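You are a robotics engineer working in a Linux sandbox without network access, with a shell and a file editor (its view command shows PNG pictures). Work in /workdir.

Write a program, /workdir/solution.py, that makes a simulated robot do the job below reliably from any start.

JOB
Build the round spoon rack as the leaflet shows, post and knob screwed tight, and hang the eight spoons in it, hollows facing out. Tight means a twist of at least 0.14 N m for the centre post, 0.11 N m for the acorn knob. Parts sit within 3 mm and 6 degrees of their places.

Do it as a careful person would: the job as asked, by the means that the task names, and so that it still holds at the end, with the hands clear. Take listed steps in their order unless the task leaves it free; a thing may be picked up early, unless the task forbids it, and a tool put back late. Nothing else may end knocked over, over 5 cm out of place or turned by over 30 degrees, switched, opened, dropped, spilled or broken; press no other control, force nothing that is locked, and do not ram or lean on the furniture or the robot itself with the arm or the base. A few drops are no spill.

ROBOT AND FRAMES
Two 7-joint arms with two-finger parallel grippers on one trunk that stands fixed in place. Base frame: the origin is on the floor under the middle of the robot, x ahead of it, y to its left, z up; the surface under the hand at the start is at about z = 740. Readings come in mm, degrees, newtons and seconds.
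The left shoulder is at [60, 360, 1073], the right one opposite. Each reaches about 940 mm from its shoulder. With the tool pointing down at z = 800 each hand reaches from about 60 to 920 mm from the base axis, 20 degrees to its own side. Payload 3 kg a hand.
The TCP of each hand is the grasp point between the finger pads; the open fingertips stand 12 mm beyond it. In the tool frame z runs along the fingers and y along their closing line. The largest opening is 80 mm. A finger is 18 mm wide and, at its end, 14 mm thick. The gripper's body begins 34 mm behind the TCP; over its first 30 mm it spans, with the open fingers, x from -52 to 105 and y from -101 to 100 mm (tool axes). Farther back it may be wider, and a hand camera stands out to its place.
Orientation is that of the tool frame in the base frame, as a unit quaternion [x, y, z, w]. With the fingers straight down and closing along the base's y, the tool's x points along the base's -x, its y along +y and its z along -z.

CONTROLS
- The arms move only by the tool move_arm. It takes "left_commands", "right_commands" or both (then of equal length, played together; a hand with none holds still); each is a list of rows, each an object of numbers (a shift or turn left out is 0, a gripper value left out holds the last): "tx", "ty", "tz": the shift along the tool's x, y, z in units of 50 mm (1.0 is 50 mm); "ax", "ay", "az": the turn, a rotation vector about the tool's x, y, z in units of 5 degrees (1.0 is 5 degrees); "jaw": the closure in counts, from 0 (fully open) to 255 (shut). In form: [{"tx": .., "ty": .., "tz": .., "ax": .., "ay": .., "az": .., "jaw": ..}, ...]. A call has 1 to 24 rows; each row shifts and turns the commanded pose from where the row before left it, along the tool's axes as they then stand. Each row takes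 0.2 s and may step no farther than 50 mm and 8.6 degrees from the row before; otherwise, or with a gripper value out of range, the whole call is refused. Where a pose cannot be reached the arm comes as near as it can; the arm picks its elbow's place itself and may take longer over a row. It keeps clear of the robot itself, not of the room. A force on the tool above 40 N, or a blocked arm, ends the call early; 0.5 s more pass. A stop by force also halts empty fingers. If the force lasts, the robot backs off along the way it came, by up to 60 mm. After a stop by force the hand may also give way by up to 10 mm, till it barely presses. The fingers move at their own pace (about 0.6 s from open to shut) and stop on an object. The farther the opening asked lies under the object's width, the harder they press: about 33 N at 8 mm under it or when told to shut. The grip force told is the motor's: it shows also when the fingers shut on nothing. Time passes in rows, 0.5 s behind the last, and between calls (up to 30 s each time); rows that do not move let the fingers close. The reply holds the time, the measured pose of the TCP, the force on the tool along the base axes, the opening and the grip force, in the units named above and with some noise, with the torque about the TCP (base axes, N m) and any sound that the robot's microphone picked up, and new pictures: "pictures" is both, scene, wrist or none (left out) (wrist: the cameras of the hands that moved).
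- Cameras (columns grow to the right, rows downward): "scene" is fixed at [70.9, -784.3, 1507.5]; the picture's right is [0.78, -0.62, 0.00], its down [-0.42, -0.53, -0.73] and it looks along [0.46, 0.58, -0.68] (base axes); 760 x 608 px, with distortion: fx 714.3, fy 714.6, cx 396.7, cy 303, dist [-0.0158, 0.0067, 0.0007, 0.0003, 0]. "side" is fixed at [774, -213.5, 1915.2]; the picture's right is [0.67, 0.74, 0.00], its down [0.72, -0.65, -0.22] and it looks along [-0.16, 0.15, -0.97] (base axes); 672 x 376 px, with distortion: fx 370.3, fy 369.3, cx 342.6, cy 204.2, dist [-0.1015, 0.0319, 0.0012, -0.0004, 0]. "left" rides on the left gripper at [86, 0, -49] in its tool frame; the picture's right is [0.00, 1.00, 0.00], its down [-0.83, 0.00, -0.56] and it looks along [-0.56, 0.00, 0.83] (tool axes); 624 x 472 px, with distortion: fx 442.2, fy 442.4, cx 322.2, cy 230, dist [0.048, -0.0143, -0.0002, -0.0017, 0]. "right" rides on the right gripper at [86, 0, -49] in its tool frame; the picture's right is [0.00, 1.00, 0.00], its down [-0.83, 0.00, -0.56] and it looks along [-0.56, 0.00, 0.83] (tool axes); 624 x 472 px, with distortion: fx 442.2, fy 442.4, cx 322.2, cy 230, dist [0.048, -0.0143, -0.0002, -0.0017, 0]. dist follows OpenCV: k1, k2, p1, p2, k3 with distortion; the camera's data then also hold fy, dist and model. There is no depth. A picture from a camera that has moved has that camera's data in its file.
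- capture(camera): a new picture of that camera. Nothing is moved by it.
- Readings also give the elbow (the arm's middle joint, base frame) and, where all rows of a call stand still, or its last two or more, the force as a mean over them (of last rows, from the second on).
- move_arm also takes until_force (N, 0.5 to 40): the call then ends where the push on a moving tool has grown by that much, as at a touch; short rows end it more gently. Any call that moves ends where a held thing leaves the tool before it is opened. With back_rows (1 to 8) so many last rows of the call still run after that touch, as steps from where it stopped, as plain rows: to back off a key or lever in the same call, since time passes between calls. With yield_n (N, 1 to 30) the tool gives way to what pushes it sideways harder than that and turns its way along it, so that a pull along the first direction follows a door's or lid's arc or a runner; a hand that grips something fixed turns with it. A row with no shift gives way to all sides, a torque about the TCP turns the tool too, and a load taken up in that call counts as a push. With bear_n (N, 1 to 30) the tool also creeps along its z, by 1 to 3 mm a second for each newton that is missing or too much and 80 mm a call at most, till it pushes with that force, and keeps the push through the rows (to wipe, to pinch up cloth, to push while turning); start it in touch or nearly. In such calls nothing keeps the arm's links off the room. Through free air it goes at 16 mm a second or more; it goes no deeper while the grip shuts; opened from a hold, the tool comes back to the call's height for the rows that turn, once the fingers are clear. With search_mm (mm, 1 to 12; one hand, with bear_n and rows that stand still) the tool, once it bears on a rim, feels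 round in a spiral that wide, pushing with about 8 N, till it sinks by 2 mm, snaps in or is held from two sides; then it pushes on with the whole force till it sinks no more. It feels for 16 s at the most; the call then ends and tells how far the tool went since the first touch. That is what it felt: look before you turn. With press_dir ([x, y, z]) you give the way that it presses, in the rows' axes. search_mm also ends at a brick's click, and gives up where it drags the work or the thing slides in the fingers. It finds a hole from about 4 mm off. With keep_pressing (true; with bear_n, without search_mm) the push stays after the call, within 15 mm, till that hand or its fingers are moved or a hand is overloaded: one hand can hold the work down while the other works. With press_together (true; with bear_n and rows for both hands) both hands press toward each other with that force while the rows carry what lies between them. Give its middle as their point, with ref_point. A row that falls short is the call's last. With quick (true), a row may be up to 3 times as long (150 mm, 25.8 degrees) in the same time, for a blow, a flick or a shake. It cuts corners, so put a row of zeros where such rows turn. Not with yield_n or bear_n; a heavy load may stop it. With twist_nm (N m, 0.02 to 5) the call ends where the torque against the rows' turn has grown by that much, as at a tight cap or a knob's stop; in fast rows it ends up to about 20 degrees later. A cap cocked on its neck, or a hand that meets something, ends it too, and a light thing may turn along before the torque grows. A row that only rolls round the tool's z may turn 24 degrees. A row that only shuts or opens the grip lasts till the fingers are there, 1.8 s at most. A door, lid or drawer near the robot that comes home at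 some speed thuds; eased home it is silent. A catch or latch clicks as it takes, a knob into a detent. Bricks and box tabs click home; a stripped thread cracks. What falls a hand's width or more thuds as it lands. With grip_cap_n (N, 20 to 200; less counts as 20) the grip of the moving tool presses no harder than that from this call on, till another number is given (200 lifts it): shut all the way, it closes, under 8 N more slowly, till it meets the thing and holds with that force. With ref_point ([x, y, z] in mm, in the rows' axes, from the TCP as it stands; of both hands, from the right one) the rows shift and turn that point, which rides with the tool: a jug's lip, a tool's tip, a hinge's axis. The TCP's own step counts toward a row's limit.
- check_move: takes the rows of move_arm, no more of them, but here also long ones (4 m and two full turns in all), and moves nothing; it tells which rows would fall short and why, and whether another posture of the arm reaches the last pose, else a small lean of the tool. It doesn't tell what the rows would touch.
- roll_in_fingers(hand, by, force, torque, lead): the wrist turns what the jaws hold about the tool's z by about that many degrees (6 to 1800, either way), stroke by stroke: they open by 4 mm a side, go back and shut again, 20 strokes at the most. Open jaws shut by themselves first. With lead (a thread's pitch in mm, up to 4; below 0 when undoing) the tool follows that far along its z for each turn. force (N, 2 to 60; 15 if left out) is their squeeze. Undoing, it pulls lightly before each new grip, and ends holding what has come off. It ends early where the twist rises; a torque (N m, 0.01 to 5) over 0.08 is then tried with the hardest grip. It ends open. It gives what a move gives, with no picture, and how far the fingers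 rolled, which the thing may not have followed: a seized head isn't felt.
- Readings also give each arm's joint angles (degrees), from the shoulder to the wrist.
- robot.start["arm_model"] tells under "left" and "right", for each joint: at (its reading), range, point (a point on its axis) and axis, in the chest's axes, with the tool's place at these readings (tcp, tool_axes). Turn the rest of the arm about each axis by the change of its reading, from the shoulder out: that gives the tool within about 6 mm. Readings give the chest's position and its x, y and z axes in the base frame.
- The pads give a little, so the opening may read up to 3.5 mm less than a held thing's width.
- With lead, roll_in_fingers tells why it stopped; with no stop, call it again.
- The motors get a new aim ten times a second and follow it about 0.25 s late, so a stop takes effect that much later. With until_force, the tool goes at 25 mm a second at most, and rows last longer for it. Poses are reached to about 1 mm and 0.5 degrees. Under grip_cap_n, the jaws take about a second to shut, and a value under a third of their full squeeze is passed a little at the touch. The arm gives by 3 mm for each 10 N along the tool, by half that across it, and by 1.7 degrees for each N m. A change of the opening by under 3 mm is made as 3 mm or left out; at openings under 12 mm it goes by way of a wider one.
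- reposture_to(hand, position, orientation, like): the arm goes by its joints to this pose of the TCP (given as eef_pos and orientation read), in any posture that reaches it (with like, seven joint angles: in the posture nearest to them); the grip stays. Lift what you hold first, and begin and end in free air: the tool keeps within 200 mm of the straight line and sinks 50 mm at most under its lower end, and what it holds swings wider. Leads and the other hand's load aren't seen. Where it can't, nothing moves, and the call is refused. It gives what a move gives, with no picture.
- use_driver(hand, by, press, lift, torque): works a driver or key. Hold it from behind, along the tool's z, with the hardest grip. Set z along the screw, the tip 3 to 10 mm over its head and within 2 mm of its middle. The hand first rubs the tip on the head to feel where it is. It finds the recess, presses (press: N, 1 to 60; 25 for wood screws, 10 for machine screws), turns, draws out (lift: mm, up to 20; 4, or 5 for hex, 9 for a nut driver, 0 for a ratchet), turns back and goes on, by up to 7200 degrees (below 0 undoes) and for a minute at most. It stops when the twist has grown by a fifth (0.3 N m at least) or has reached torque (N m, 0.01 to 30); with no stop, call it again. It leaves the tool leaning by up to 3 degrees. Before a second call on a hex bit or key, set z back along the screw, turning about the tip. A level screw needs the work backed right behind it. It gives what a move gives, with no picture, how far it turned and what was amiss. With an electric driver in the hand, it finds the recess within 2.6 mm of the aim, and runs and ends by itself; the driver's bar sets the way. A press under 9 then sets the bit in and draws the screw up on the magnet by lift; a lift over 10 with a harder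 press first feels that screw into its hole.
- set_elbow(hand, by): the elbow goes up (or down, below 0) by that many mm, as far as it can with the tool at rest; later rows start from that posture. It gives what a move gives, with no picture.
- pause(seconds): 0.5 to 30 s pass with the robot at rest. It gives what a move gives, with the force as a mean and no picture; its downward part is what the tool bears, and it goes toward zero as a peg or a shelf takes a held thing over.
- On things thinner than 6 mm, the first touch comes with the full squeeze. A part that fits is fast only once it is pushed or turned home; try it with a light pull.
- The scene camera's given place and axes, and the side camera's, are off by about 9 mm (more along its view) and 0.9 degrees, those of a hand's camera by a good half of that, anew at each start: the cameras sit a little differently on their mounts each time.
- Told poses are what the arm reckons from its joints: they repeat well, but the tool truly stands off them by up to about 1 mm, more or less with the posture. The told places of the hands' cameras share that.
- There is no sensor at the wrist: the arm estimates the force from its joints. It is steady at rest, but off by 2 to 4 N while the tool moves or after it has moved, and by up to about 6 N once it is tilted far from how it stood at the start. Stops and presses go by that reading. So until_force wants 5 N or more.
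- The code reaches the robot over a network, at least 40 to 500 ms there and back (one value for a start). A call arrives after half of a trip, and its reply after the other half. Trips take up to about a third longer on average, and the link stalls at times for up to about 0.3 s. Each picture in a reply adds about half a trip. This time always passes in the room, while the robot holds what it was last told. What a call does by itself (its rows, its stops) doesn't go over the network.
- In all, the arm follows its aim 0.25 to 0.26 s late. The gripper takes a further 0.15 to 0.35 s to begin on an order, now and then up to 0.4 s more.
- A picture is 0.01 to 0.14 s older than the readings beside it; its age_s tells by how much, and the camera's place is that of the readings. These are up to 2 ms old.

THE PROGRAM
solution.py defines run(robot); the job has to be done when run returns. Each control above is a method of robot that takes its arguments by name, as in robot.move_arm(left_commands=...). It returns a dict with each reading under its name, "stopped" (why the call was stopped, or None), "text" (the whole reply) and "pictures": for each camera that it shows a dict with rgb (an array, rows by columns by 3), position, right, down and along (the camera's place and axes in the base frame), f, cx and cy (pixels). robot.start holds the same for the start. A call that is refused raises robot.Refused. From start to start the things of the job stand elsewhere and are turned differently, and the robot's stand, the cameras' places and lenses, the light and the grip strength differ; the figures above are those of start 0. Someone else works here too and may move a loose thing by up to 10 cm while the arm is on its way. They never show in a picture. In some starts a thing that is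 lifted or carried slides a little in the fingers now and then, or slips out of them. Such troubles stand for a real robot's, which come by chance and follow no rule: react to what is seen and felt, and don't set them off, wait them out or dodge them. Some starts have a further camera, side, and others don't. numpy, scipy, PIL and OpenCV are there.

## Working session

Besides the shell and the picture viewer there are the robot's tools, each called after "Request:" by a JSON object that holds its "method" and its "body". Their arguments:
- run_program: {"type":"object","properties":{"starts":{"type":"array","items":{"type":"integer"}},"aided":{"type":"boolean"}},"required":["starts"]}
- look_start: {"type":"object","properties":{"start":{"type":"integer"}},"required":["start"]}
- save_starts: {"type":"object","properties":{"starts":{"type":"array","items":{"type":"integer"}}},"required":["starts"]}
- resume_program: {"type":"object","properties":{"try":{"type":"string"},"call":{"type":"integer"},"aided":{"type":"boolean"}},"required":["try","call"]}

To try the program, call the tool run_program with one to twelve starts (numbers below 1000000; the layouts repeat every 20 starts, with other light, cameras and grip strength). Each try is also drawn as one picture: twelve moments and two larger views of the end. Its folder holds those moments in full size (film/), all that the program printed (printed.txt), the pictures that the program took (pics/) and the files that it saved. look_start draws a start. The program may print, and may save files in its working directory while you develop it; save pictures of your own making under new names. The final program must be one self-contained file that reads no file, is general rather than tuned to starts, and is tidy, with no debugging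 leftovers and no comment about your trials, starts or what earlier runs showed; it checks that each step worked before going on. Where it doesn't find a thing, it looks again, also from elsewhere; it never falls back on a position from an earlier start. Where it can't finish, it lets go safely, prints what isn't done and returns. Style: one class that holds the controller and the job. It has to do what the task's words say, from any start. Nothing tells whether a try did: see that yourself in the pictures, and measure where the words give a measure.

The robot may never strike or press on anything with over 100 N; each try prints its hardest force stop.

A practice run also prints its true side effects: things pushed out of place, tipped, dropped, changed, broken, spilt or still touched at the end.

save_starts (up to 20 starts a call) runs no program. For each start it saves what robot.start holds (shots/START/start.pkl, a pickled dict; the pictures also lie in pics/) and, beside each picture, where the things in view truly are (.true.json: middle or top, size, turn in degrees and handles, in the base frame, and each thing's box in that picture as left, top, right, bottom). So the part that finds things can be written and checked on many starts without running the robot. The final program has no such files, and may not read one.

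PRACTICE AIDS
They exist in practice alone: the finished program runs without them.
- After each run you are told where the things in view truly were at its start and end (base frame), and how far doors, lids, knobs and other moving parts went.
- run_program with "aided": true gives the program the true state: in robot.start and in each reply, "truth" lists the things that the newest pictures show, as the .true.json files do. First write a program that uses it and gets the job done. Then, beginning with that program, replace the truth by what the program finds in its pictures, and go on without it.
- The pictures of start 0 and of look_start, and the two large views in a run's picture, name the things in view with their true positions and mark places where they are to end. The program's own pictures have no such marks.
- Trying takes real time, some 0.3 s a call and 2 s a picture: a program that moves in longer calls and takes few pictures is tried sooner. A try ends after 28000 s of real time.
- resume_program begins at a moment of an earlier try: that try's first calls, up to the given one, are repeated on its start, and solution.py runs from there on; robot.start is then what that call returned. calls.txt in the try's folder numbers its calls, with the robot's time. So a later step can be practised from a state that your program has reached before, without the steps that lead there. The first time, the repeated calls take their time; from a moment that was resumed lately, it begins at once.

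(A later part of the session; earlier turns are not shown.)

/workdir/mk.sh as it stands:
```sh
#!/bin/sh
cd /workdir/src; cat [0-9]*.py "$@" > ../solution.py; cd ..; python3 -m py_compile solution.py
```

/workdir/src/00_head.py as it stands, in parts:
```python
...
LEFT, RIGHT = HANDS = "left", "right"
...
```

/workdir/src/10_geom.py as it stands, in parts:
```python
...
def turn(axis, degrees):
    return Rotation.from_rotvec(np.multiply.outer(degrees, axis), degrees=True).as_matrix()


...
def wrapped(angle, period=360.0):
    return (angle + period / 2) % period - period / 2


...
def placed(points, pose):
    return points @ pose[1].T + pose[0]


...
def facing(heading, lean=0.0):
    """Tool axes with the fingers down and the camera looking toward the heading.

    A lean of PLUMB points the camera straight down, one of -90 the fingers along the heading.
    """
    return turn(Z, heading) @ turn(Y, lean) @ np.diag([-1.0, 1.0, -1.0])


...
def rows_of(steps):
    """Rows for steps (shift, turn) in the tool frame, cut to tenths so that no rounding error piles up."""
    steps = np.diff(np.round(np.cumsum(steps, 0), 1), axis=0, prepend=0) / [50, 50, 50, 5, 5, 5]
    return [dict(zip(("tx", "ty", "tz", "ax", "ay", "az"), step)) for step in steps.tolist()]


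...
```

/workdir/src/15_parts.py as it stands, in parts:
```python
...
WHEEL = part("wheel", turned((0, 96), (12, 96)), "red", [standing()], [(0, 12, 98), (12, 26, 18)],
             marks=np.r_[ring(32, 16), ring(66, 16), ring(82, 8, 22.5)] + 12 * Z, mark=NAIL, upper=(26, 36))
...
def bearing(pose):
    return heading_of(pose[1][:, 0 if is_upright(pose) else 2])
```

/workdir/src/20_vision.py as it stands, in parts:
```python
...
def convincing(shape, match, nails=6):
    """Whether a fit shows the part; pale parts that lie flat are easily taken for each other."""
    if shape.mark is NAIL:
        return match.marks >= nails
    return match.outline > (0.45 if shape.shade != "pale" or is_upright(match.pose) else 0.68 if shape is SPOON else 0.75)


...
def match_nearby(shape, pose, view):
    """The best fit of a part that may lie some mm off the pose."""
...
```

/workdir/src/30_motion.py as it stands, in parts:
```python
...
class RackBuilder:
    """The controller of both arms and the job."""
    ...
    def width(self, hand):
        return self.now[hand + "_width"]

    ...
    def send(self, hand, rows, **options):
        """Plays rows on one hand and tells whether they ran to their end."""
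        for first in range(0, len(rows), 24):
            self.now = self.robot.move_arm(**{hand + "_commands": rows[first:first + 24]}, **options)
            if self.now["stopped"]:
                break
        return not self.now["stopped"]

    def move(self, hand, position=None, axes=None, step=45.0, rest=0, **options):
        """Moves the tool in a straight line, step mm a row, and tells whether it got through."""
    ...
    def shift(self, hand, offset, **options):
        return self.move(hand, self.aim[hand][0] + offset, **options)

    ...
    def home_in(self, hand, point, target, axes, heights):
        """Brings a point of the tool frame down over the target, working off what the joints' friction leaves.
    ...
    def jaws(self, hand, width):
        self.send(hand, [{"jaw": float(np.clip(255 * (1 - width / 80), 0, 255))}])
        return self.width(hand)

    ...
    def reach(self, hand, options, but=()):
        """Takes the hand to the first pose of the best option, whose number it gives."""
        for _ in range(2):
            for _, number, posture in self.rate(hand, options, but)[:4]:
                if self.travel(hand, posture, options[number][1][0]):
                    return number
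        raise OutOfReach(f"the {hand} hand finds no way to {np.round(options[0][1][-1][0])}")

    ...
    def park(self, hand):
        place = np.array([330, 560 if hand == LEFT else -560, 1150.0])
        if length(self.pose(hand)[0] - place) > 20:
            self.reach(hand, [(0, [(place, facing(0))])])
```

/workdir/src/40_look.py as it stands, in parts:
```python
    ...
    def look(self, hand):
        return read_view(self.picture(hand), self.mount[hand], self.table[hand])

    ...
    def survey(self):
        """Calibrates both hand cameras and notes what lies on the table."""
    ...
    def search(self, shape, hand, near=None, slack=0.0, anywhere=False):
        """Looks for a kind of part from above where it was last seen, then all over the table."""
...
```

```bash
cd /workdir && cat tools.py off.py lay.py | head -150; grep -h "STOP" runs/036*/log.txt runs/038*/log.txt | grep -v "until_force" | cut -c1-260 | head -30
```

```text
import json,glob,pickle,sys,os,time
from PIL import Image
for f in ('00_head','10_geom','15_parts','20_vision'): exec(open(f'/workdir/src/{f}.py').read())
np.set_printoptions(precision=2,suppress=True,linewidth=200)
def pic(f):
    f=f.replace('.png','').replace('.json','')
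    d={k:np.array(v) if isinstance(v,list) else v for k,v in json.load(open(f+'.json')).items()}; d['rgb']=np.array(Image.open(f+'.png').convert('RGB')); d['file']=f; return d
def pics(run,cam='*'):
    fs=sorted(glob.glob(f'/workdir/runs/{run}/pics/*_{cam}.png'),key=lambda f:int(os.path.basename(f).split('_')[0]))
    return [pic(f) for f in fs if f.endswith(('left.png','right.png')) and not os.path.basename(f).startswith('000')]
def grid(ims,cols,out='/workdir/v/a.png',sc=1):
    ims=[np.clip(i,0,255).astype(np.uint8) for i in ims]; ims=[np.dstack([i]*3) if i.ndim==2 else i for i in ims]
    h=max(i.shape[0] for i in ims); w=max(i.shape[1] for i in ims); rows=-(-len(ims)//cols)
    M=np.zeros((rows*h,cols*w,3),np.uint8)
    for k,i in enumerate(ims): M[k//cols*h:k//cols*h+i.shape[0],k%cols*w:k%cols*w+i.shape[1]]=i
    Image.fromarray(cv2.resize(M,None,fx=sc,fy=sc,interpolation=cv2.INTER_AREA if sc<1 else cv2.INTER_CUBIC)).save(out)
def draw(view,items,S=1,crop=None,gamma=1):
    im=cv2.resize(np.clip(255*(view.picture['rgb']/255.)**gamma,0,255).astype(np.uint8),None,fx=S,fy=S,interpolation=cv2.INTER_CUBIC)
    for shape,pose in items:
        _,px,_=outline(shape,pose,view)
        for p in px: cv2.circle(im,tuple(((p*S+(S-1)/2)*16).astype(int)),8 if S<3 else 16,(0,255,0),-1,cv2.LINE_AA,4)
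        for p in project(view,placed(shape.marks,pose)):
            if abs(p).max()<3000: cv2.circle(im,tuple(((p*S+(S-1)/2)*16).astype(int)),16,(0,255,255),-1,cv2.LINE_AA,4)
    if crop is not None:
        c=np.concatenate([outline(sh,po,view)[1] for sh,po in items]); 
        if len(c):
            lo=np.maximum(0,(c.min(0)-crop)*S).astype(int); hi=((c.max(0)+crop)*S).astype(int); im=im[lo[1]:hi[1],lo[0]:hi[0]]
    return im
D0={'right':np.r_[2.02,-1.39,15.85,0.116,-0.984,0.32],'left':np.r_[2.69,-1.22,6.38,-0.3,-0.29,0.31]}
def pk(run,name):
    d=pickle.load(open(f'/workdir/runs/{run}_start0/{name}.pkl','rb')); return d
def V0(run,name,hand='right'):
    d=pk(run,name); return read_view(d,D0[hand],TC[hand])
TC={'right':table_colour([pk('003','k0'),pk('003','p0')]),'left':table_colour([pk('017','a0')])}
def rect(view,origin,u,v,ur,vr,S=5,step=10):
    us=np.arange(ur[0],ur[1],1/S); vs=np.arange(vr[1],vr[0],-1/S)
    P=origin+us[None,:,None]*u+vs[:,None,None]*v
    im=sample(view.picture['rgb'],project(view,P)).copy(); im=np.uint8(255*(im/255.)**.7)
    for a in range(int(np.ceil(ur[0]/step))*step,ur[1],step):
        x=int((a-ur[0])*S); im[::3,x]=(0,255,255); cv2.putText(im,str(a),(x+1,10),0,.35,(255,255,0),1)
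    for a in range(int(np.ceil(vr[0]/step))*step,vr[1],step):
        y=min(int((vr[1]-a)*S),len(im)-1); im[y,::3]=(0,255,255); cv2.putText(im,str(a),(1,y-1),0,.35,(255,255,0),1)
    return im
# offline builder: exec after tools.py
import re,ast
for f in sorted(glob.glob('/workdir/src/[3-9]*.py')): _src=globals().get('_src','')+open(f).read()
def log(*a): pass
exec(_src); del _src
K={s.name:s for s in KINDS}
def offline(run,ck,call=None,layout=None):
    layout=int(run.split('start')[1])%20 if layout is None else layout
    start=pickle.load(open(f'/workdir/shots/{layout}/start.pkl','rb'))
    b=RackBuilder(Record(start=start,Refused=RuntimeError)); b.now=dict(start)
    st=pickle.load(open(f'/workdir/runs/{run}/ck{ck}.pkl','rb'))
    st['built']=[(K[n],p) for n,p in st['built']]
    st['held']={h: v and Record(**{**v,'shape':K[v['shape']]}) for h,v in st['held'].items()}
    vars(b).update(st)
    for l in open(f'/workdir/runs/{run}/log.txt'):
        m=re.match(r'\s*(\d+)\s+\. \w+ ([lr]) (\[.*?\]) F.* w([\d.]+) q(\[.*?\])',l)
        if m and int(m[1])<=(call or ck): setq(b,{'l':LEFT,'r':RIGHT}[m[2]],ast.literal_eval(m[5]),float(m[4]))
    return b
def setq(b,h,q,w=None):
    p,a=tool_poses(b.arm[h],np.array([q],float)); b.now[h+'_joint angles']=list(q); b.now[h+'_eef_pos']=p[0]; b.now[h+'_orientation']=Rotation.from_matrix(a[0]).as_quat(); b.aim[h]=(p[0],a[0])
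    if w is not None: b.now[h+'_width']=w
def seen(run,n):
    cam,p,mount,table=pickle.load(open(f'/workdir/runs/{run}/p{n}.pkl','rb')); p['rgb']=cv2.imdecode(p['rgb'],1)
    return read_view(p,mount,table)
def cks(run): return sorted(int(f.split('/ck')[-1][:-4]) for f in glob.glob(f'/workdir/runs/{run}/ck*.pkl'))
def pns(run): return sorted(int(f.split('/p')[-1][:-4]) for f in glob.glob(f'/workdir/runs/{run}/p[0-9]*.pkl'))
def top(run,b,c,r=260,S=1.0,ns=None):
    vs=[]
    for n in ns or pns(run)[:8]:
        cam,p,mount,table=pickle.load(open(f'/workdir/runs/{run}/p{n}.pkl','rb')); p['rgb']=cv2.imdecode(p['rgb'],1)
        v=read_view(p,b.mount[cam],b.table[cam]); v.shades={k:np.float32(p['rgb'][:v.colour.shape[0],:,i]) for i,k in enumerate('rgb')}; vs.append(v)
    pl,m=level_maps(vs,750,np.array([*c[:2],0.]),r,1/S)
    im=np.dstack([m[k] for k in 'rgb'])[::-1,::-1]; return np.uint8(255*(im/255)**.7)
def layout(i):
    T={}
    for f in glob.glob(f'/workdir/shots/{i}/pics/*.true.json'):
        for t in json.load(open(f))['things']: T[(t['name'],tuple(t['centre']))]=t
    return list(T.values())
def built_state(i):
    """a builder with the finished cage in layout i and all eight spoons on their trays"""
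    b=offline('034_start0',816,layout=i); T=layout(i)
    for k in b.loose: b.loose[k]=[]
    foot=[t for t in T if 'foot' in t['name']][0]; b.rack=(np.r_[foot['centre'][:2],865.],np.eye(3)); b.leaflet=[]
    sp=[t for t in T if t['name'].endswith(' spoon')]
    for yaw in {t['yaw'] for t in sp}:
      for far in (0,1):
        x0=min(t['centre'][0] for t in sp)
        g=[t for t in sp if t['yaw']==yaw and (t['centre'][0]>x0+110)==far]
        if not g: continue
        first=np.array(max(g,key=lambda t:t['centre'][1])['centre']); ax=turn(Z,yaw+90)@SPOON.rests[0][0][1]
        for k in range(4): b.loose['spoon'].append((np.r_[(first+58*k*toward(yaw)-78*ax[:,2])[:2],TABLE+TRAY],ax))
    for h in HANDS: setq(b,h,[-20,-42,-13,144,-9,77,-28],22)
    return b
 449     . repo r [497.1, -221.5, 958.9] F[1.9, 2.8, 0.1] Tz0.04 w0.0 q[33, -6, -16, 144, -2, 42, 25] t781.0  STOP stopped (right hand): the held thing left the tool; the commanded pose is now the measured one ['heard: thud']
 831     . repo r [402.6, 95.8, 980.3] F[-0.3, 0.6, -0.9] Tz-0.07 w0.0 q[23, 12, 31, 120, -8, 51, -167] t1461.8  STOP stopped (right hand): the held thing left the tool; the commanded pose is now the measured one ['heard: thud']
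 160        . move r [666.1, -301.4, 770.9] F[0.0, -0.7, -2.0] Tz0.14 w33.1 q[5, 38, 0, 114, -1, 27, 20] t308.4  STOP stopped in row 1 (right hand): the force on the tool passed its limit at 174 N (the readings are from after th 
 284     . repo r [559.9, -268.5, 987.5] F[-1.3, 0.8, -0.2] Tz-0.18 w0.0 q[16, -1, -6, 132, -2, 48, -82] t477.9  STOP stopped (right hand): the held thing left the tool; the commanded pose is now the measured one ['heard: thud']
  85         . move l [328.8, 20.5, 786.8] F[1.2, -1.1, -1.8] Tz-0.17 w0.0 q[27, 21, 22, 141, -8, 31, -154] t174.8  STOP stopped in row 3 (left hand): the held thing left the tool; the commanded pose is now the measured one 
 378     . repo r [426.6, -373.6, 947.7] F[-0.5, 2.2, 0.7] Tz-0.07 w0.0 q[-7, -15, 4, 154, 4, 51, 15] t569.5  STOP stopped (right hand): the held thing left the tool; the commanded pose is now the measured one ['heard: thud']
```

```bash
cd /workdir && cat > src/x5.py <<'EOF'
def log(*a): pass
def run(robot):
    b = RackBuilder(robot); rng = np.random.default_rng(int(abs(robot.start['right_eef_pos'][0])*10))
    b.survey(); b.park(LEFT)
    def J(w): return {'jaw': float(255*(1-w/80))}
    conds = dict(A=(0, 0, [J(0)]), B=(3, 0, [J(0)]), C=(0, 0, [J(38), J(34), J(0)]), D=(0, 22.5, [J(0)]), E=(6, 0, [J(0)]), F=(0, 11, [J(0)]))
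    n = {k: 0 for k in conds}; ev = {k: [] for k in conds}; ws = {k: [] for k in conds}
    try:
      for rep in range(3):
        for k, (up, sk, shut) in conds.items():
            pose = b.loose['wheel'][0]; b.jaws(RIGHT, 54)
            hs = wrapped(bearing(pose) + np.arange(22.5, 360, 45) + sk)
            pt = placed(26 * Z, pose)
            axes = facing(hs[b.reach(RIGHT, [(abs(h) / 90, [(pt + w * Z, facing(h)) for w in (55, 0)]) for h in hs])])
            m = match_nearby(WHEEL, pose, b.look(RIGHT))
            if not convincing(WHEEL, m):
                b.shift(RIGHT, 60 * Z); b.search(WHEEL, RIGHT); continue
            axes = turn(Z, wrapped(bearing(m.pose) - bearing(pose), 45)) @ axes
            b.loose['wheel'] = [m.pose]; pt = placed((26 + up) * Z, m.pose)
            b.move(RIGHT, pt + 25 * Z, axes); home = b.home_in(RIGHT, np.zeros(3), pt, axes, (14, 6))
            b.move(RIGHT, home, step=5, rest=1)
            done = 0
            while done < 24:
                rows = []; last = np.zeros(6)
                for i in range(4):
                    d = np.round(np.r_[rng.uniform(-.6, .6), rng.uniform(-.8, .8), rng.uniform(-.4, .4), 0, 0, rng.uniform(-1.5, 1.5)], 1) * (i < 3)
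                    rows += rows_of([d - last]) + shut + [J(54)]; last = d
                rows = rows[:-1]
                if not b.send(RIGHT, rows, until_force=15):
                    ev[k].append(b.now['stopped'][11:17] + b.now['stopped'][52:84]); n[k] += 2; break
                ws[k].append(b.width(RIGHT)); b.jaws(RIGHT, 54); done += 4; n[k] += 4
            b.jaws(RIGHT, 54); b.aim[RIGHT] = b.pose(RIGHT); b.shift(RIGHT, 55 * Z)
    except Trouble as e: print(e)
    print(' '.join(f'{k}{n[k]}:{np.median(ws[k] or [0]):.1f}{ev[k] or ""}' for k in conds))
EOF
./mk.sh x5.py
```

```text
(no output)
```

Request:
{"method": "run_program", "body": {"starts": [41,42,43,44,45,46,47,48,49,50,54,55]}}

```text
start 41: the program ran to its end; ended at 1098 s after 424 calls; force stops 0; side effects: none; picture: runs/044_start41/film.png
truly, at the start (base frame, mm): spoon rack foot middle [470.0, -24.0, 819.0], turned -86.0 degrees; large spoon wheel middle [524.0, -319.0, 753.0], turned 176.0 degrees; small crown wheel middle [364.0, -527.0, 751.0], turned 109.0 degrees; boxwood spindle middle [301.0, -222.0, 784.0], turned -93.0 degrees; boxwood spindle middle [299.0, -264.0, 784.0], turned -93.0 degrees; boxwood spindle middle [297.0, -306.0, 784.0], turned -93.0 degrees; boxwood spindle middle [295.0, -348.0, 784.0], turned -93.0 degrees; boxwood spindle middle [345.0, -224.0, 784.0], turned -93.0 degrees; boxwood spindle middle [343.0, -266.0, 784.0], turned -93.0 degrees; boxwood spindle middle [341.0, -308.0, 784.0], turned -93.0 degrees; boxwood spindle middle [339.0, -350.0, 784.0], turned -93.0 degrees; boxwood spoon middle [360.0, 290.0, 756.0], turned -88.0 degrees; boxwood spoon middle [361.0, 232.0, 756.0], turned -88.0 degrees; boxwood spoon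 middle [363.0, 175.0, 756.0], turned -88.0 degrees; boxwood spoon middle [365.0, 117.0, 756.0], turned -88.0 degrees; boxwood spoon middle [565.0, 310.0, 756.0], turned -96.0 degrees
truly, at the end (base frame, mm): spoon rack foot middle [470.0, -24.0, 819.0], turned -86.0 degrees; large spoon wheel middle [493.0, -317.0, 753.0], turned -149.0 degrees; small crown wheel middle [364.0, -527.0, 751.0], turned 109.0 degrees; boxwood spindle middle [301.0, -222.0, 784.0], turned -93.0 degrees; boxwood spindle middle [299.0, -264.0, 784.0], turned -93.0 degrees; boxwood spindle middle [297.0, -306.0, 784.0], turned -93.0 degrees; boxwood spindle middle [295.0, -348.0, 784.0], turned -93.0 degrees; boxwood spindle middle [345.0, -224.0, 784.0], turned -93.0 degrees; boxwood spindle middle [343.0, -266.0, 784.0], turned -93.0 degrees; boxwood spindle middle [341.0, -308.0, 784.0], turned -93.0 degrees; boxwood spindle middle [339.0, -350.0, 784.0], turned -93.0 degrees; boxwood spoon middle [360.0, 290.0, 756.0], turned -88.0 degrees; boxwood spoon middle [361.0, 232.0, 756.0], turned -88.0 degrees; boxwood spoon middle [363.0, 175.0, 756.0], turned -88.0 degrees; boxwood spoon middle [365.0, 117.0, 756.0], turned -88.0 degrees; boxwood spoon middle [565.0, 310.0, 756.0], turned -96.0 degrees
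A72:33.2 B72:33.2 C72:33.2 D72:35.7 E72:32.9 F72:33.2

start 42: the program ran to its end; ended at 1006 s after 403 calls; force stops 3, the hardest at 40 N; side effects: none; picture: runs/044_start42/film.png
truly, at the start (base frame, mm): spoon rack foot middle [483.0, -96.0, 819.0], turned 69.0 degrees; large spoon wheel middle [519.0, -311.0, 753.0], turned -90.0 degrees; small crown wheel middle [459.0, -504.0, 751.0], turned -105.0 degrees; boxwood spindle middle [320.0, -229.0, 784.0], turned -81.0 degrees; boxwood spindle middle [327.0, -271.0, 784.0], turned -81.0 degrees; boxwood spindle middle [333.0, -312.0, 784.0], turned -81.0 degrees; boxwood spindle middle [340.0, -354.0, 784.0], turned -81.0 degrees; boxwood spindle middle [364.0, -222.0, 784.0], turned -81.0 degrees; boxwood spindle middle [370.0, -264.0, 784.0], turned -81.0 degrees; boxwood spindle middle [377.0, -305.0, 784.0], turned -81.0 degrees; boxwood spindle middle [383.0, -347.0, 784.0], turned -81.0 degrees; boxwood spoon middle [367.0, 342.0, 756.0], turned -102.0 degrees; boxwood spoon middle [355.0, 285.0, 756.0], turned -102.0 degrees; boxwood spoon middle [343.0, 228.0, 756.0], turned -102.0 degrees; boxwood spoon middle [331.0, 171.0, 756.0], turned -102.0 degrees; boxwood spoon middle [584.0, 327.0, 756.0], turned -88.0 degrees
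truly, at the end (base frame, mm): spoon rack foot middle [483.0, -96.0, 819.0], turned 69.0 degrees; large spoon wheel middle [498.0, -308.0, 753.0], turned -77.0 degrees; small crown wheel middle [459.0, -504.0, 751.0], turned -105.0 degrees; boxwood spindle middle [320.0, -229.0, 784.0], turned -81.0 degrees; boxwood spindle middle [327.0, -271.0, 784.0], turned -81.0 degrees; boxwood spindle middle [333.0, -312.0, 784.0], turned -81.0 degrees; boxwood spindle middle [340.0, -354.0, 784.0], turned -81.0 degrees; boxwood spindle middle [364.0, -222.0, 784.0], turned -81.0 degrees; boxwood spindle middle [370.0, -264.0, 784.0], turned -81.0 degrees; boxwood spindle middle [377.0, -305.0, 784.0], turned -81.0 degrees; boxwood spindle middle [383.0, -347.0, 784.0], turned -81.0 degrees; boxwood spoon middle [367.0, 342.0, 756.0], turned -102.0 degrees; boxwood spoon middle [355.0, 285.0, 756.0], turned -102.0 degrees; boxwood spoon middle [343.0, 228.0, 756.0], turned -102.0 degrees; boxwood spoon middle [331.0, 171.0, 756.0], turned -102.0 degrees; boxwood spoon middle [584.0, 327.0, 756.0], turned -88.0 degrees
A72:33.1 B72:33.1 C72:33.1 D32:35.7['row 11l passed its limit at 40 N (the ', 'row 2  passed its limit at 40 N (the r'] E70:33.1['row 2  passed its limit at 40 N (the r'] F72:35.0

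start 43: the program ran to its end; ended at 1069 s after 423 calls; force stops 1, the hardest at 40 N; side effects: none; picture: runs/044_start43/film.png
truly, at the start (base frame, mm): spoon rack foot middle [657.0, -112.0, 819.0], turned 20.0 degrees; large spoon wheel middle [734.0, -339.0, 753.0], turned -89.0 degrees; small crown wheel middle [499.0, -542.0, 751.0], turned -122.0 degrees; boxwood spindle middle [453.0, -224.0, 784.0], turned -101.0 degrees; boxwood spindle middle [446.0, -265.0, 784.0], turned -101.0 degrees; boxwood spindle middle [438.0, -306.0, 784.0], turned -101.0 degrees; boxwood spindle middle [430.0, -348.0, 784.0], turned -101.0 degrees; boxwood spindle middle [497.0, -232.0, 784.0], turned -101.0 degrees; boxwood spindle middle [489.0, -273.0, 784.0], turned -101.0 degrees; boxwood spindle middle [481.0, -315.0, 784.0], turned -101.0 degrees; boxwood spindle middle [474.0, -356.0, 784.0], turned -101.0 degrees; boxwood spoon middle [489.0, 322.0, 756.0], turned -81.0 degrees; boxwood spoon middle [498.0, 265.0, 756.0], turned -81.0 degrees; boxwood spoon middle [507.0, 208.0, 756.0], turned -81.0 degrees; boxwood spoon middle [516.0, 150.0, 756.0], turned -81.0 degrees; boxwood spoon middle [705.0, 276.0, 756.0], turned -94.0 degrees
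truly, at the end (base frame, mm): spoon rack foot middle [657.0, -112.0, 819.0], turned 20.0 degrees; large spoon wheel middle [723.0, -342.0, 753.0], turned -75.0 degrees; small crown wheel middle [499.0, -542.0, 751.0], turned -122.0 degrees; boxwood spindle middle [453.0, -224.0, 784.0], turned -101.0 degrees; boxwood spindle middle [446.0, -265.0, 784.0], turned -101.0 degrees; boxwood spindle middle [438.0, -306.0, 784.0], turned -101.0 degrees; boxwood spindle middle [430.0, -348.0, 784.0], turned -101.0 degrees; boxwood spindle middle [497.0, -232.0, 784.0], turned -101.0 degrees; boxwood spindle middle [489.0, -273.0, 784.0], turned -101.0 degrees; boxwood spindle middle [481.0, -315.0, 784.0], turned -101.0 degrees; boxwood spindle middle [474.0, -356.0, 784.0], turned -101.0 degrees; boxwood spoon middle [489.0, 322.0, 756.0], turned -81.0 degrees; boxwood spoon middle [498.0, 265.0, 756.0], turned -81.0 degrees; boxwood spoon middle [507.0, 208.0, 756.0], turned -81.0 degrees; boxwood spoon middle [516.0, 150.0, 756.0], turned -81.0 degrees; boxwood spoon middle [705.0, 276.0, 756.0], turned -94.0 degrees
A72:33.2 B72:33.2 C72:33.2 D66:35.8['row 8  passed its limit at 40 N (the r'] E72:33.2 F72:35.0

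start 44: the program ran to its end; ended at 1028 s after 405 calls; force stops 3, the hardest at 40 N; side effects: none; picture: runs/044_start44/film.png
truly, at the start (base frame, mm): spoon rack foot middle [597.0, -12.0, 819.0], turned 65.0 degrees; large spoon wheel middle [636.0, -330.0, 753.0], turned -89.0 degrees; small crown wheel middle [434.0, -450.0, 751.0], turned -78.0 degrees; boxwood spindle middle [401.0, -143.0, 784.0], turned -102.0 degrees; boxwood spindle middle [393.0, -184.0, 784.0], turned -102.0 degrees; boxwood spindle middle [384.0, -225.0, 784.0], turned -102.0 degrees; boxwood spindle middle [376.0, -266.0, 784.0], turned -102.0 degrees; boxwood spindle middle [444.0, -152.0, 784.0], turned -102.0 degrees; boxwood spindle middle [436.0, -193.0, 784.0], turned -102.0 degrees; boxwood spindle middle [428.0, -234.0, 784.0], turned -102.0 degrees; boxwood spindle middle [419.0, -275.0, 784.0], turned -102.0 degrees; boxwood spoon middle [443.0, 309.0, 756.0], turned -90.0 degrees; boxwood spoon middle [443.0, 251.0, 756.0], turned -90.0 degrees; boxwood spoon middle [443.0, 193.0, 756.0], turned -90.0 degrees; boxwood spoon middle [443.0, 135.0, 756.0], turned -90.0 degrees; boxwood spoon middle [660.0, 299.0, 756.0], turned -89.0 degrees
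truly, at the end (base frame, mm): spoon rack foot middle [597.0, -12.0, 819.0], turned 65.0 degrees; large spoon wheel middle [619.0, -333.0, 753.0], turned -70.0 degrees; small crown wheel middle [434.0, -450.0, 751.0], turned -78.0 degrees; boxwood spindle middle [401.0, -143.0, 784.0], turned -102.0 degrees; boxwood spindle middle [393.0, -184.0, 784.0], turned -102.0 degrees; boxwood spindle middle [384.0, -225.0, 784.0], turned -102.0 degrees; boxwood spindle middle [376.0, -266.0, 784.0], turned -102.0 degrees; boxwood spindle middle [444.0, -152.0, 784.0], turned -102.0 degrees; boxwood spindle middle [436.0, -193.0, 784.0], turned -102.0 degrees; boxwood spindle middle [428.0, -234.0, 784.0], turned -102.0 degrees; boxwood spindle middle [419.0, -275.0, 784.0], turned -102.0 degrees; boxwood spoon middle [443.0, 309.0, 756.0], turned -90.0 degrees; boxwood spoon middle [443.0, 251.0, 756.0], turned -90.0 degrees; boxwood spoon middle [443.0, 193.0, 756.0], turned -90.0 degrees; boxwood spoon middle [443.0, 135.0, 756.0], turned -90.0 degrees; boxwood spoon middle [660.0, 299.0, 756.0], turned -89.0 degrees
A50:33.2['row 8  passed its limit at 40 N (the r'] B72:33.1 C72:33.2 D54:35.8['row 8  passed its limit at 40 N (the r'] E66:33.1['row 8  passed its limit at 40 N (the r'] F72:34.8

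start 45: the program ran to its end; ended at 1077 s after 407 calls; force stops 2, the hardest at 40 N; side effects: none; picture: runs/044_start45/film.png
truly, at the start (base frame, mm): spoon rack foot middle [580.0, -60.0, 819.0], turned -173.0 degrees; large spoon wheel middle [613.0, -296.0, 753.0], turned 87.0 degrees; small crown wheel middle [418.0, -485.0, 751.0], turned -79.0 degrees; boxwood spindle middle [418.0, -191.0, 784.0], turned -92.0 degrees; boxwood spindle middle [417.0, -233.0, 784.0], turned -92.0 degrees; boxwood spindle middle [415.0, -275.0, 784.0], turned -92.0 degrees; boxwood spindle middle [414.0, -317.0, 784.0], turned -92.0 degrees; boxwood spindle middle [462.0, -193.0, 784.0], turned -92.0 degrees; boxwood spindle middle [461.0, -235.0, 784.0], turned -92.0 degrees; boxwood spindle middle [459.0, -277.0, 784.0], turned -92.0 degrees; boxwood spindle middle [458.0, -319.0, 784.0], turned -92.0 degrees; boxwood spoon middle [461.0, 232.0, 756.0], turned -91.0 degrees; boxwood spoon middle [460.0, 174.0, 756.0], turned -91.0 degrees; boxwood spoon middle [459.0, 116.0, 756.0], turned -91.0 degrees; boxwood spoon middle [457.0, 58.0, 756.0], turned -91.0 degrees; boxwood spoon middle [646.0, 302.0, 756.0], turned -90.0 degrees
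truly, at the end (base frame, mm): spoon rack foot middle [580.0, -60.0, 819.0], turned -173.0 degrees; large spoon wheel middle [653.0, -300.0, 753.0], turned 88.0 degrees; small crown wheel middle [418.0, -485.0, 751.0], turned -79.0 degrees; boxwood spindle middle [418.0, -191.0, 784.0], turned -92.0 degrees; boxwood spindle middle [417.0, -233.0, 784.0], turned -92.0 degrees; boxwood spindle middle [415.0, -275.0, 784.0], turned -92.0 degrees; boxwood spindle middle [414.0, -317.0, 784.0], turned -92.0 degrees; boxwood spindle middle [462.0, -193.0, 784.0], turned -92.0 degrees; boxwood spindle middle [461.0, -235.0, 784.0], turned -92.0 degrees; boxwood spindle middle [459.0, -277.0, 784.0], turned -92.0 degrees; boxwood spindle middle [458.0, -319.0, 784.0], turned -92.0 degrees; boxwood spoon middle [461.0, 232.0, 756.0], turned -91.0 degrees; boxwood spoon middle [460.0, 174.0, 756.0], turned -91.0 degrees; boxwood spoon middle [459.0, 116.0, 756.0], turned -91.0 degrees; boxwood spoon middle [457.0, 58.0, 756.0], turned -91.0 degrees; boxwood spoon middle [646.0, 302.0, 756.0], turned -90.0 degrees
A48:33.1 B72:33.1 C62:33.1['row 13l passed its limit at 40 N (the '] D70:35.7['row 2  passed its limit at 40 N (the r'] E72:33.1 F72:34.5

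start 46: the program ran to its end; ended at 943 s after 392 calls; force stops 5, the hardest at 40 N; side effects: none; picture: runs/044_start46/film.png
truly, at the start (base frame, mm): spoon rack foot middle [553.0, -174.0, 819.0], turned 5.0 degrees; large spoon wheel middle [642.0, -373.0, 753.0], turned -87.0 degrees; small crown wheel middle [472.0, -562.0, 751.0], turned -87.0 degrees; boxwood spindle middle [371.0, -187.0, 784.0], turned -91.0 degrees; boxwood spindle middle [371.0, -229.0, 784.0], turned -91.0 degrees; boxwood spindle middle [370.0, -271.0, 784.0], turned -91.0 degrees; boxwood spindle middle [369.0, -313.0, 784.0], turned -91.0 degrees; boxwood spindle middle [415.0, -187.0, 784.0], turned -91.0 degrees; boxwood spindle middle [415.0, -229.0, 784.0], turned -91.0 degrees; boxwood spindle middle [414.0, -271.0, 784.0], turned -91.0 degrees; boxwood spindle middle [413.0, -313.0, 784.0], turned -91.0 degrees; boxwood spoon middle [465.0, 276.0, 756.0], turned -92.0 degrees; boxwood spoon middle [463.0, 218.0, 756.0], turned -92.0 degrees; boxwood spoon middle [461.0, 160.0, 756.0], turned -92.0 degrees; boxwood spoon middle [460.0, 102.0, 756.0], turned -92.0 degrees; boxwood spoon middle [650.0, 262.0, 756.0], turned -95.0 degrees
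truly, at the end (base frame, mm): spoon rack foot middle [553.0, -174.0, 819.0], turned 5.0 degrees; large spoon wheel middle [629.0, -369.0, 753.0], turned -78.0 degrees; small crown wheel middle [472.0, -562.0, 751.0], turned -87.0 degrees; boxwood spindle middle [371.0, -187.0, 784.0], turned -91.0 degrees; boxwood spindle middle [371.0, -229.0, 784.0], turned -91.0 degrees; boxwood spindle middle [370.0, -271.0, 784.0], turned -91.0 degrees; boxwood spindle middle [369.0, -313.0, 784.0], turned -91.0 degrees; boxwood spindle middle [415.0, -187.0, 784.0], turned -91.0 degrees; boxwood spindle middle [415.0, -229.0, 784.0], turned -91.0 degrees; boxwood spindle middle [414.0, -271.0, 784.0], turned -91.0 degrees; boxwood spindle middle [413.0, -313.0, 784.0], turned -91.0 degrees; boxwood spoon middle [465.0, 276.0, 756.0], turned -92.0 degrees; boxwood spoon middle [463.0, 218.0, 756.0], turned -92.0 degrees; boxwood spoon middle [461.0, 160.0, 756.0], turned -92.0 degrees; boxwood spoon middle [460.0, 102.0, 756.0], turned -92.0 degrees; boxwood spoon middle [650.0, 262.0, 756.0], turned -95.0 degrees
A54:33.1['row 11l passed its limit at 40 N (the '] B72:33.1 C58:33.1['row 14l passed its limit at 40 N (the '] D56:35.8['row 11l passed its limit at 40 N (the ', 'row 8  passed its limit at 40 N (the r'] E72:33.0 F50:34.8['row 2  passed its limit at 40 N (the r']

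start 47: the program ran to its end; ended at 1148 s after 429 calls; force stops 0; side effects: none; picture: runs/044_start47/film.png
truly, at the start (base frame, mm): spoon rack foot middle [554.0, 41.0, 819.0], turned 16.0 degrees; large spoon wheel middle [658.0, -277.0, 753.0], turned 6.0 degrees; small crown wheel middle [449.0, -402.0, 751.0], turned 92.0 degrees; boxwood spindle middle [428.0, -133.0, 784.0], turned -87.0 degrees; boxwood spindle middle [430.0, -175.0, 784.0], turned -87.0 degrees; boxwood spindle middle [432.0, -217.0, 784.0], turned -87.0 degrees; boxwood spindle middle [435.0, -259.0, 784.0], turned -87.0 degrees; boxwood spindle middle [472.0, -131.0, 784.0], turned -87.0 degrees; boxwood spindle middle [474.0, -173.0, 784.0], turned -87.0 degrees; boxwood spindle middle [476.0, -214.0, 784.0], turned -87.0 degrees; boxwood spindle middle [479.0, -256.0, 784.0], turned -87.0 degrees; boxwood spoon middle [390.0, 379.0, 756.0], turned -87.0 degrees; boxwood spoon middle [393.0, 321.0, 756.0], turned -87.0 degrees; boxwood spoon middle [396.0, 263.0, 756.0], turned -87.0 degrees; boxwood spoon middle [399.0, 205.0, 756.0], turned -87.0 degrees; boxwood spoon middle [567.0, 368.0, 756.0], turned -87.0 degrees
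truly, at the end (base frame, mm): spoon rack foot middle [554.0, 41.0, 819.0], turned 16.0 degrees; large spoon wheel middle [631.0, -273.0, 753.0], turned 38.0 degrees; small crown wheel middle [449.0, -402.0, 751.0], turned 92.0 degrees; boxwood spindle middle [428.0, -133.0, 784.0], turned -87.0 degrees; boxwood spindle middle [430.0, -175.0, 784.0], turned -87.0 degrees; boxwood spindle middle [432.0, -217.0, 784.0], turned -87.0 degrees; boxwood spindle middle [435.0, -259.0, 784.0], turned -87.0 degrees; boxwood spindle middle [472.0, -131.0, 784.0], turned -87.0 degrees; boxwood spindle middle [474.0, -173.0, 784.0], turned -87.0 degrees; boxwood spindle middle [476.0, -214.0, 784.0], turned -87.0 degrees; boxwood spindle middle [479.0, -256.0, 784.0], turned -87.0 degrees; boxwood spoon middle [390.0, 379.0, 756.0], turned -87.0 degrees; boxwood spoon middle [393.0, 321.0, 756.0], turned -87.0 degrees; boxwood spoon middle [396.0, 263.0, 756.0], turned -87.0 degrees; boxwood spoon middle [399.0, 205.0, 756.0], turned -87.0 degrees; boxwood spoon middle [567.0, 368.0, 756.0], turned -87.0 degrees
A72:33.2 B72:33.2 C72:33.2 D72:35.8 E72:33.2 F72:34.7

start 48: the program ran to its end; ended at 1183 s after 412 calls; force stops 0; side effects: none; picture: runs/044_start48/film.png
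truly, at the start (base frame, mm): spoon rack foot middle [622.0, -39.0, 819.0], turned -109.0 degrees; large spoon wheel middle [609.0, -308.0, 753.0], turned -89.0 degrees; small crown wheel middle [467.0, -556.0, 751.0], turned -28.0 degrees; boxwood spindle middle [404.0, -218.0, 784.0], turned -88.0 degrees; boxwood spindle middle [406.0, -260.0, 784.0], turned -88.0 degrees; boxwood spindle middle [407.0, -302.0, 784.0], turned -88.0 degrees; boxwood spindle middle [408.0, -344.0, 784.0], turned -88.0 degrees; boxwood spindle middle [448.0, -216.0, 784.0], turned -88.0 degrees; boxwood spindle middle [450.0, -258.0, 784.0], turned -88.0 degrees; boxwood spindle middle [451.0, -300.0, 784.0], turned -88.0 degrees; boxwood spindle middle [452.0, -342.0, 784.0], turned -88.0 degrees; boxwood spoon middle [435.0, 267.0, 756.0], turned -82.0 degrees; boxwood spoon middle [443.0, 210.0, 756.0], turned -82.0 degrees; boxwood spoon middle [452.0, 152.0, 756.0], turned -82.0 degrees; boxwood spoon middle [460.0, 95.0, 756.0], turned -82.0 degrees; boxwood spoon middle [703.0, 292.0, 756.0], turned -105.0 degrees
truly, at the end (base frame, mm): spoon rack foot middle [622.0, -39.0, 819.0], turned -109.0 degrees; large spoon wheel middle [626.0, -272.0, 753.0], turned -45.0 degrees; small crown wheel middle [467.0, -556.0, 751.0], turned -28.0 degrees; boxwood spindle middle [404.0, -218.0, 784.0], turned -88.0 degrees; boxwood spindle middle [406.0, -260.0, 784.0], turned -88.0 degrees; boxwood spindle middle [407.0, -302.0, 784.0], turned -88.0 degrees; boxwood spindle middle [408.0, -344.0, 784.0], turned -88.0 degrees; boxwood spindle middle [448.0, -216.0, 784.0], turned -88.0 degrees; boxwood spindle middle [450.0, -258.0, 784.0], turned -88.0 degrees; boxwood spindle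 middle [451.0, -300.0, 784.0], turned -88.0 degrees; boxwood spindle middle [452.0, -342.0, 784.0], turned -88.0 degrees; boxwood spoon middle [435.0, 267.0, 756.0], turned -82.0 degrees; boxwood spoon middle [443.0, 210.0, 756.0], turned -82.0 degrees; boxwood spoon middle [452.0, 152.0, 756.0], turned -82.0 degrees; boxwood spoon middle [460.0, 95.0, 756.0], turned -82.0 degrees; boxwood spoon middle [703.0, 292.0, 756.0], turned -105.0 degrees
A48:32.9 B72:32.9 C72:32.9 D72:35.5 E72:32.9 F72:34.8

start 49: the program ran to its end; ended at 1029 s after 411 calls; force stops 2, the hardest at 182 N; side effects: none; picture: runs/044_start49/film.png
truly, at the start (base frame, mm): spoon rack foot middle [565.0, -205.0, 819.0], turned -170.0 degrees; large spoon wheel middle [570.0, -456.0, 753.0], turned -85.0 degrees; small crown wheel middle [380.0, -566.0, 751.0], turned -86.0 degrees; boxwood spindle middle [352.0, -329.0, 784.0], turned -80.0 degrees; boxwood spindle middle [359.0, -370.0, 784.0], turned -80.0 degrees; boxwood spindle middle [367.0, -412.0, 784.0], turned -80.0 degrees; boxwood spindle middle [374.0, -453.0, 784.0], turned -80.0 degrees; boxwood spindle middle [396.0, -321.0, 784.0], turned -80.0 degrees; boxwood spindle middle [403.0, -363.0, 784.0], turned -80.0 degrees; boxwood spindle middle [410.0, -404.0, 784.0], turned -80.0 degrees; boxwood spindle middle [417.0, -446.0, 784.0], turned -80.0 degrees; boxwood spoon middle [413.0, 228.0, 756.0], turned -96.0 degrees; boxwood spoon middle [407.0, 170.0, 756.0], turned -96.0 degrees; boxwood spoon middle [401.0, 112.0, 756.0], turned -96.0 degrees; boxwood spoon middle [394.0, 55.0, 756.0], turned -96.0 degrees; boxwood spoon middle [618.0, 180.0, 756.0], turned -97.0 degrees
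truly, at the end (base frame, mm): spoon rack foot middle [565.0, -205.0, 819.0], turned -170.0 degrees; large spoon wheel middle [554.0, -467.0, 753.0], turned -72.0 degrees; small crown wheel middle [380.0, -566.0, 751.0], turned -86.0 degrees; boxwood spindle middle [352.0, -329.0, 784.0], turned -80.0 degrees; boxwood spindle middle [359.0, -370.0, 784.0], turned -80.0 degrees; boxwood spindle middle [367.0, -412.0, 784.0], turned -80.0 degrees; boxwood spindle middle [374.0, -453.0, 784.0], turned -80.0 degrees; boxwood spindle middle [396.0, -321.0, 784.0], turned -80.0 degrees; boxwood spindle middle [403.0, -363.0, 784.0], turned -80.0 degrees; boxwood spindle middle [410.0, -404.0, 784.0], turned -80.0 degrees; boxwood spindle middle [417.0, -446.0, 784.0], turned -80.0 degrees; boxwood spoon middle [413.0, 228.0, 756.0], turned -96.0 degrees; boxwood spoon middle [407.0, 170.0, 756.0], turned -96.0 degrees; boxwood spoon middle [401.0, 112.0, 756.0], turned -96.0 degrees; boxwood spoon middle [394.0, 55.0, 756.0], turned -96.0 degrees; boxwood spoon middle [618.0, 180.0, 756.0], turned -97.0 degrees
A72:33.2 B72:33.2 C72:33.2 D72:35.6 E54:33.2['row 6  passed its limit at 182 N (the '] F58:34.8['row 11l passed its limit at 40 N (the ']

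start 50: the program ran to its end; ended at 1183 s after 428 calls; force stops 0; side effects: none; picture: runs/044_start50/film.png
truly, at the start (base frame, mm): spoon rack foot middle [616.0, -17.0, 819.0], turned -25.0 degrees; large spoon wheel middle [596.0, -239.0, 753.0], turned -167.0 degrees; small crown wheel middle [462.0, -543.0, 751.0], turned 151.0 degrees; boxwood spindle middle [370.0, -240.0, 784.0], turned -89.0 degrees; boxwood spindle middle [371.0, -282.0, 784.0], turned -89.0 degrees; boxwood spindle middle [372.0, -324.0, 784.0], turned -89.0 degrees; boxwood spindle middle [373.0, -366.0, 784.0], turned -89.0 degrees; boxwood spindle middle [414.0, -239.0, 784.0], turned -89.0 degrees; boxwood spindle middle [415.0, -281.0, 784.0], turned -89.0 degrees; boxwood spindle middle [416.0, -323.0, 784.0], turned -89.0 degrees; boxwood spindle middle [417.0, -365.0, 784.0], turned -89.0 degrees; boxwood spoon middle [441.0, 344.0, 756.0], turned -83.0 degrees; boxwood spoon middle [448.0, 287.0, 756.0], turned -83.0 degrees; boxwood spoon middle [456.0, 229.0, 756.0], turned -83.0 degrees; boxwood spoon middle [463.0, 172.0, 756.0], turned -83.0 degrees; boxwood spoon middle [647.0, 293.0, 756.0], turned -92.0 degrees
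truly, at the end (base frame, mm): spoon rack foot middle [616.0, -17.0, 819.0], turned -25.0 degrees; large spoon wheel middle [574.0, -238.0, 753.0], turned -134.0 degrees; small crown wheel middle [462.0, -543.0, 751.0], turned 151.0 degrees; boxwood spindle middle [370.0, -240.0, 784.0], turned -89.0 degrees; boxwood spindle middle [371.0, -282.0, 784.0], turned -89.0 degrees; boxwood spindle middle [372.0, -324.0, 784.0], turned -89.0 degrees; boxwood spindle middle [373.0, -366.0, 784.0], turned -89.0 degrees; boxwood spindle middle [414.0, -239.0, 784.0], turned -89.0 degrees; boxwood spindle middle [415.0, -281.0, 784.0], turned -89.0 degrees; boxwood spindle middle [416.0, -323.0, 784.0], turned -89.0 degrees; boxwood spindle middle [417.0, -365.0, 784.0], turned -89.0 degrees; boxwood spoon middle [441.0, 344.0, 756.0], turned -83.0 degrees; boxwood spoon middle [448.0, 287.0, 756.0], turned -83.0 degrees; boxwood spoon middle [456.0, 229.0, 756.0], turned -83.0 degrees; boxwood spoon middle [463.0, 172.0, 756.0], turned -83.0 degrees; boxwood spoon middle [647.0, 293.0, 756.0], turned -92.0 degrees
A72:33.0 B72:33.0 C72:33.0 D72:35.7 E72:33.0 F72:33.0

start 54: the program ran to its end; ended at 1126 s after 427 calls; force stops 0; side effects: none; picture: runs/044_start54/film.png
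truly, at the start (base frame, mm): spoon rack foot middle [622.0, -95.0, 819.0], turned -7.0 degrees; large spoon wheel middle [657.0, -296.0, 753.0], turned -80.0 degrees; small crown wheel middle [516.0, -606.0, 751.0], turned -50.0 degrees; boxwood spindle middle [433.0, -231.0, 784.0], turned -90.0 degrees; boxwood spindle middle [434.0, -273.0, 784.0], turned -90.0 degrees; boxwood spindle middle [434.0, -315.0, 784.0], turned -90.0 degrees; boxwood spindle middle [434.0, -357.0, 784.0], turned -90.0 degrees; boxwood spindle middle [477.0, -231.0, 784.0], turned -90.0 degrees; boxwood spindle middle [478.0, -273.0, 784.0], turned -90.0 degrees; boxwood spindle middle [478.0, -315.0, 784.0], turned -90.0 degrees; boxwood spindle middle [478.0, -357.0, 784.0], turned -90.0 degrees; boxwood spoon middle [501.0, 289.0, 756.0], turned -94.0 degrees; boxwood spoon middle [497.0, 231.0, 756.0], turned -94.0 degrees; boxwood spoon middle [493.0, 173.0, 756.0], turned -94.0 degrees; boxwood spoon middle [490.0, 115.0, 756.0], turned -94.0 degrees; boxwood spoon middle [691.0, 239.0, 756.0], turned -91.0 degrees
truly, at the end (base frame, mm): spoon rack foot middle [622.0, -95.0, 819.0], turned -7.0 degrees; large spoon wheel middle [638.0, -288.0, 753.0], turned -76.0 degrees; small crown wheel middle [516.0, -606.0, 751.0], turned -50.0 degrees; boxwood spindle middle [433.0, -231.0, 784.0], turned -90.0 degrees; boxwood spindle middle [434.0, -273.0, 784.0], turned -90.0 degrees; boxwood spindle middle [434.0, -315.0, 784.0], turned -90.0 degrees; boxwood spindle middle [434.0, -357.0, 784.0], turned -90.0 degrees; boxwood spindle middle [477.0, -231.0, 784.0], turned -90.0 degrees; boxwood spindle middle [478.0, -273.0, 784.0], turned -90.0 degrees; boxwood spindle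 middle [478.0, -315.0, 784.0], turned -90.0 degrees; boxwood spindle middle [478.0, -357.0, 784.0], turned -90.0 degrees; boxwood spoon middle [501.0, 289.0, 756.0], turned -94.0 degrees; boxwood spoon middle [497.0, 231.0, 756.0], turned -94.0 degrees; boxwood spoon middle [493.0, 173.0, 756.0], turned -94.0 degrees; boxwood spoon middle [490.0, 115.0, 756.0], turned -94.0 degrees; boxwood spoon middle [691.0, 239.0, 756.0], turned -91.0 degrees
A72:33.1 B72:33.1 C72:33.1 D72:35.8 E72:33.1 F72:34.7

start 55: the program ran to its end; ended at 1121 s after 427 calls; force stops 0; side effects: none; picture: runs/044_start55/film.png
truly, at the start (base frame, mm): spoon rack foot middle [595.0, -178.0, 819.0], turned -171.0 degrees; large spoon wheel middle [613.0, -400.0, 753.0], turned -92.0 degrees; small crown wheel middle [548.0, -601.0, 751.0], turned -156.0 degrees; boxwood spindle middle [422.0, -283.0, 784.0], turned -100.0 degrees; boxwood spindle middle [414.0, -324.0, 784.0], turned -100.0 degrees; boxwood spindle middle [406.0, -365.0, 784.0], turned -100.0 degrees; boxwood spindle middle [399.0, -407.0, 784.0], turned -100.0 degrees; boxwood spindle middle [465.0, -291.0, 784.0], turned -100.0 degrees; boxwood spindle middle [457.0, -332.0, 784.0], turned -100.0 degrees; boxwood spindle middle [450.0, -373.0, 784.0], turned -100.0 degrees; boxwood spindle middle [442.0, -415.0, 784.0], turned -100.0 degrees; boxwood spoon middle [442.0, 244.0, 756.0], turned -86.0 degrees; boxwood spoon middle [447.0, 186.0, 756.0], turned -86.0 degrees; boxwood spoon middle [451.0, 128.0, 756.0], turned -86.0 degrees; boxwood spoon middle [455.0, 70.0, 756.0], turned -86.0 degrees; boxwood spoon middle [701.0, 246.0, 756.0], turned -112.0 degrees
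truly, at the end (base frame, mm): spoon rack foot middle [595.0, -178.0, 819.0], turned -171.0 degrees; large spoon wheel middle [586.0, -402.0, 753.0], turned -63.0 degrees; small crown wheel middle [548.0, -601.0, 751.0], turned -156.0 degrees; boxwood spindle middle [422.0, -283.0, 784.0], turned -100.0 degrees; boxwood spindle middle [414.0, -324.0, 784.0], turned -100.0 degrees; boxwood spindle middle [406.0, -365.0, 784.0], turned -100.0 degrees; boxwood spindle middle [399.0, -407.0, 784.0], turned -100.0 degrees; boxwood spindle middle [465.0, -291.0, 784.0], turned -100.0 degrees; boxwood spindle middle [457.0, -332.0, 784.0], turned -100.0 degrees; boxwood spindle middle [450.0, -373.0, 784.0], turned -100.0 degrees; boxwood spindle middle [442.0, -415.0, 784.0], turned -100.0 degrees; boxwood spoon middle [442.0, 244.0, 756.0], turned -86.0 degrees; boxwood spoon middle [447.0, 186.0, 756.0], turned -86.0 degrees; boxwood spoon middle [451.0, 128.0, 756.0], turned -86.0 degrees; boxwood spoon middle [455.0, 70.0, 756.0], turned -86.0 degrees; boxwood spoon middle [701.0, 246.0, 756.0], turned -112.0 degrees
A72:33.1 B72:33.1 C72:33.1 D72:35.8 E72:33.1 F72:34.8
```

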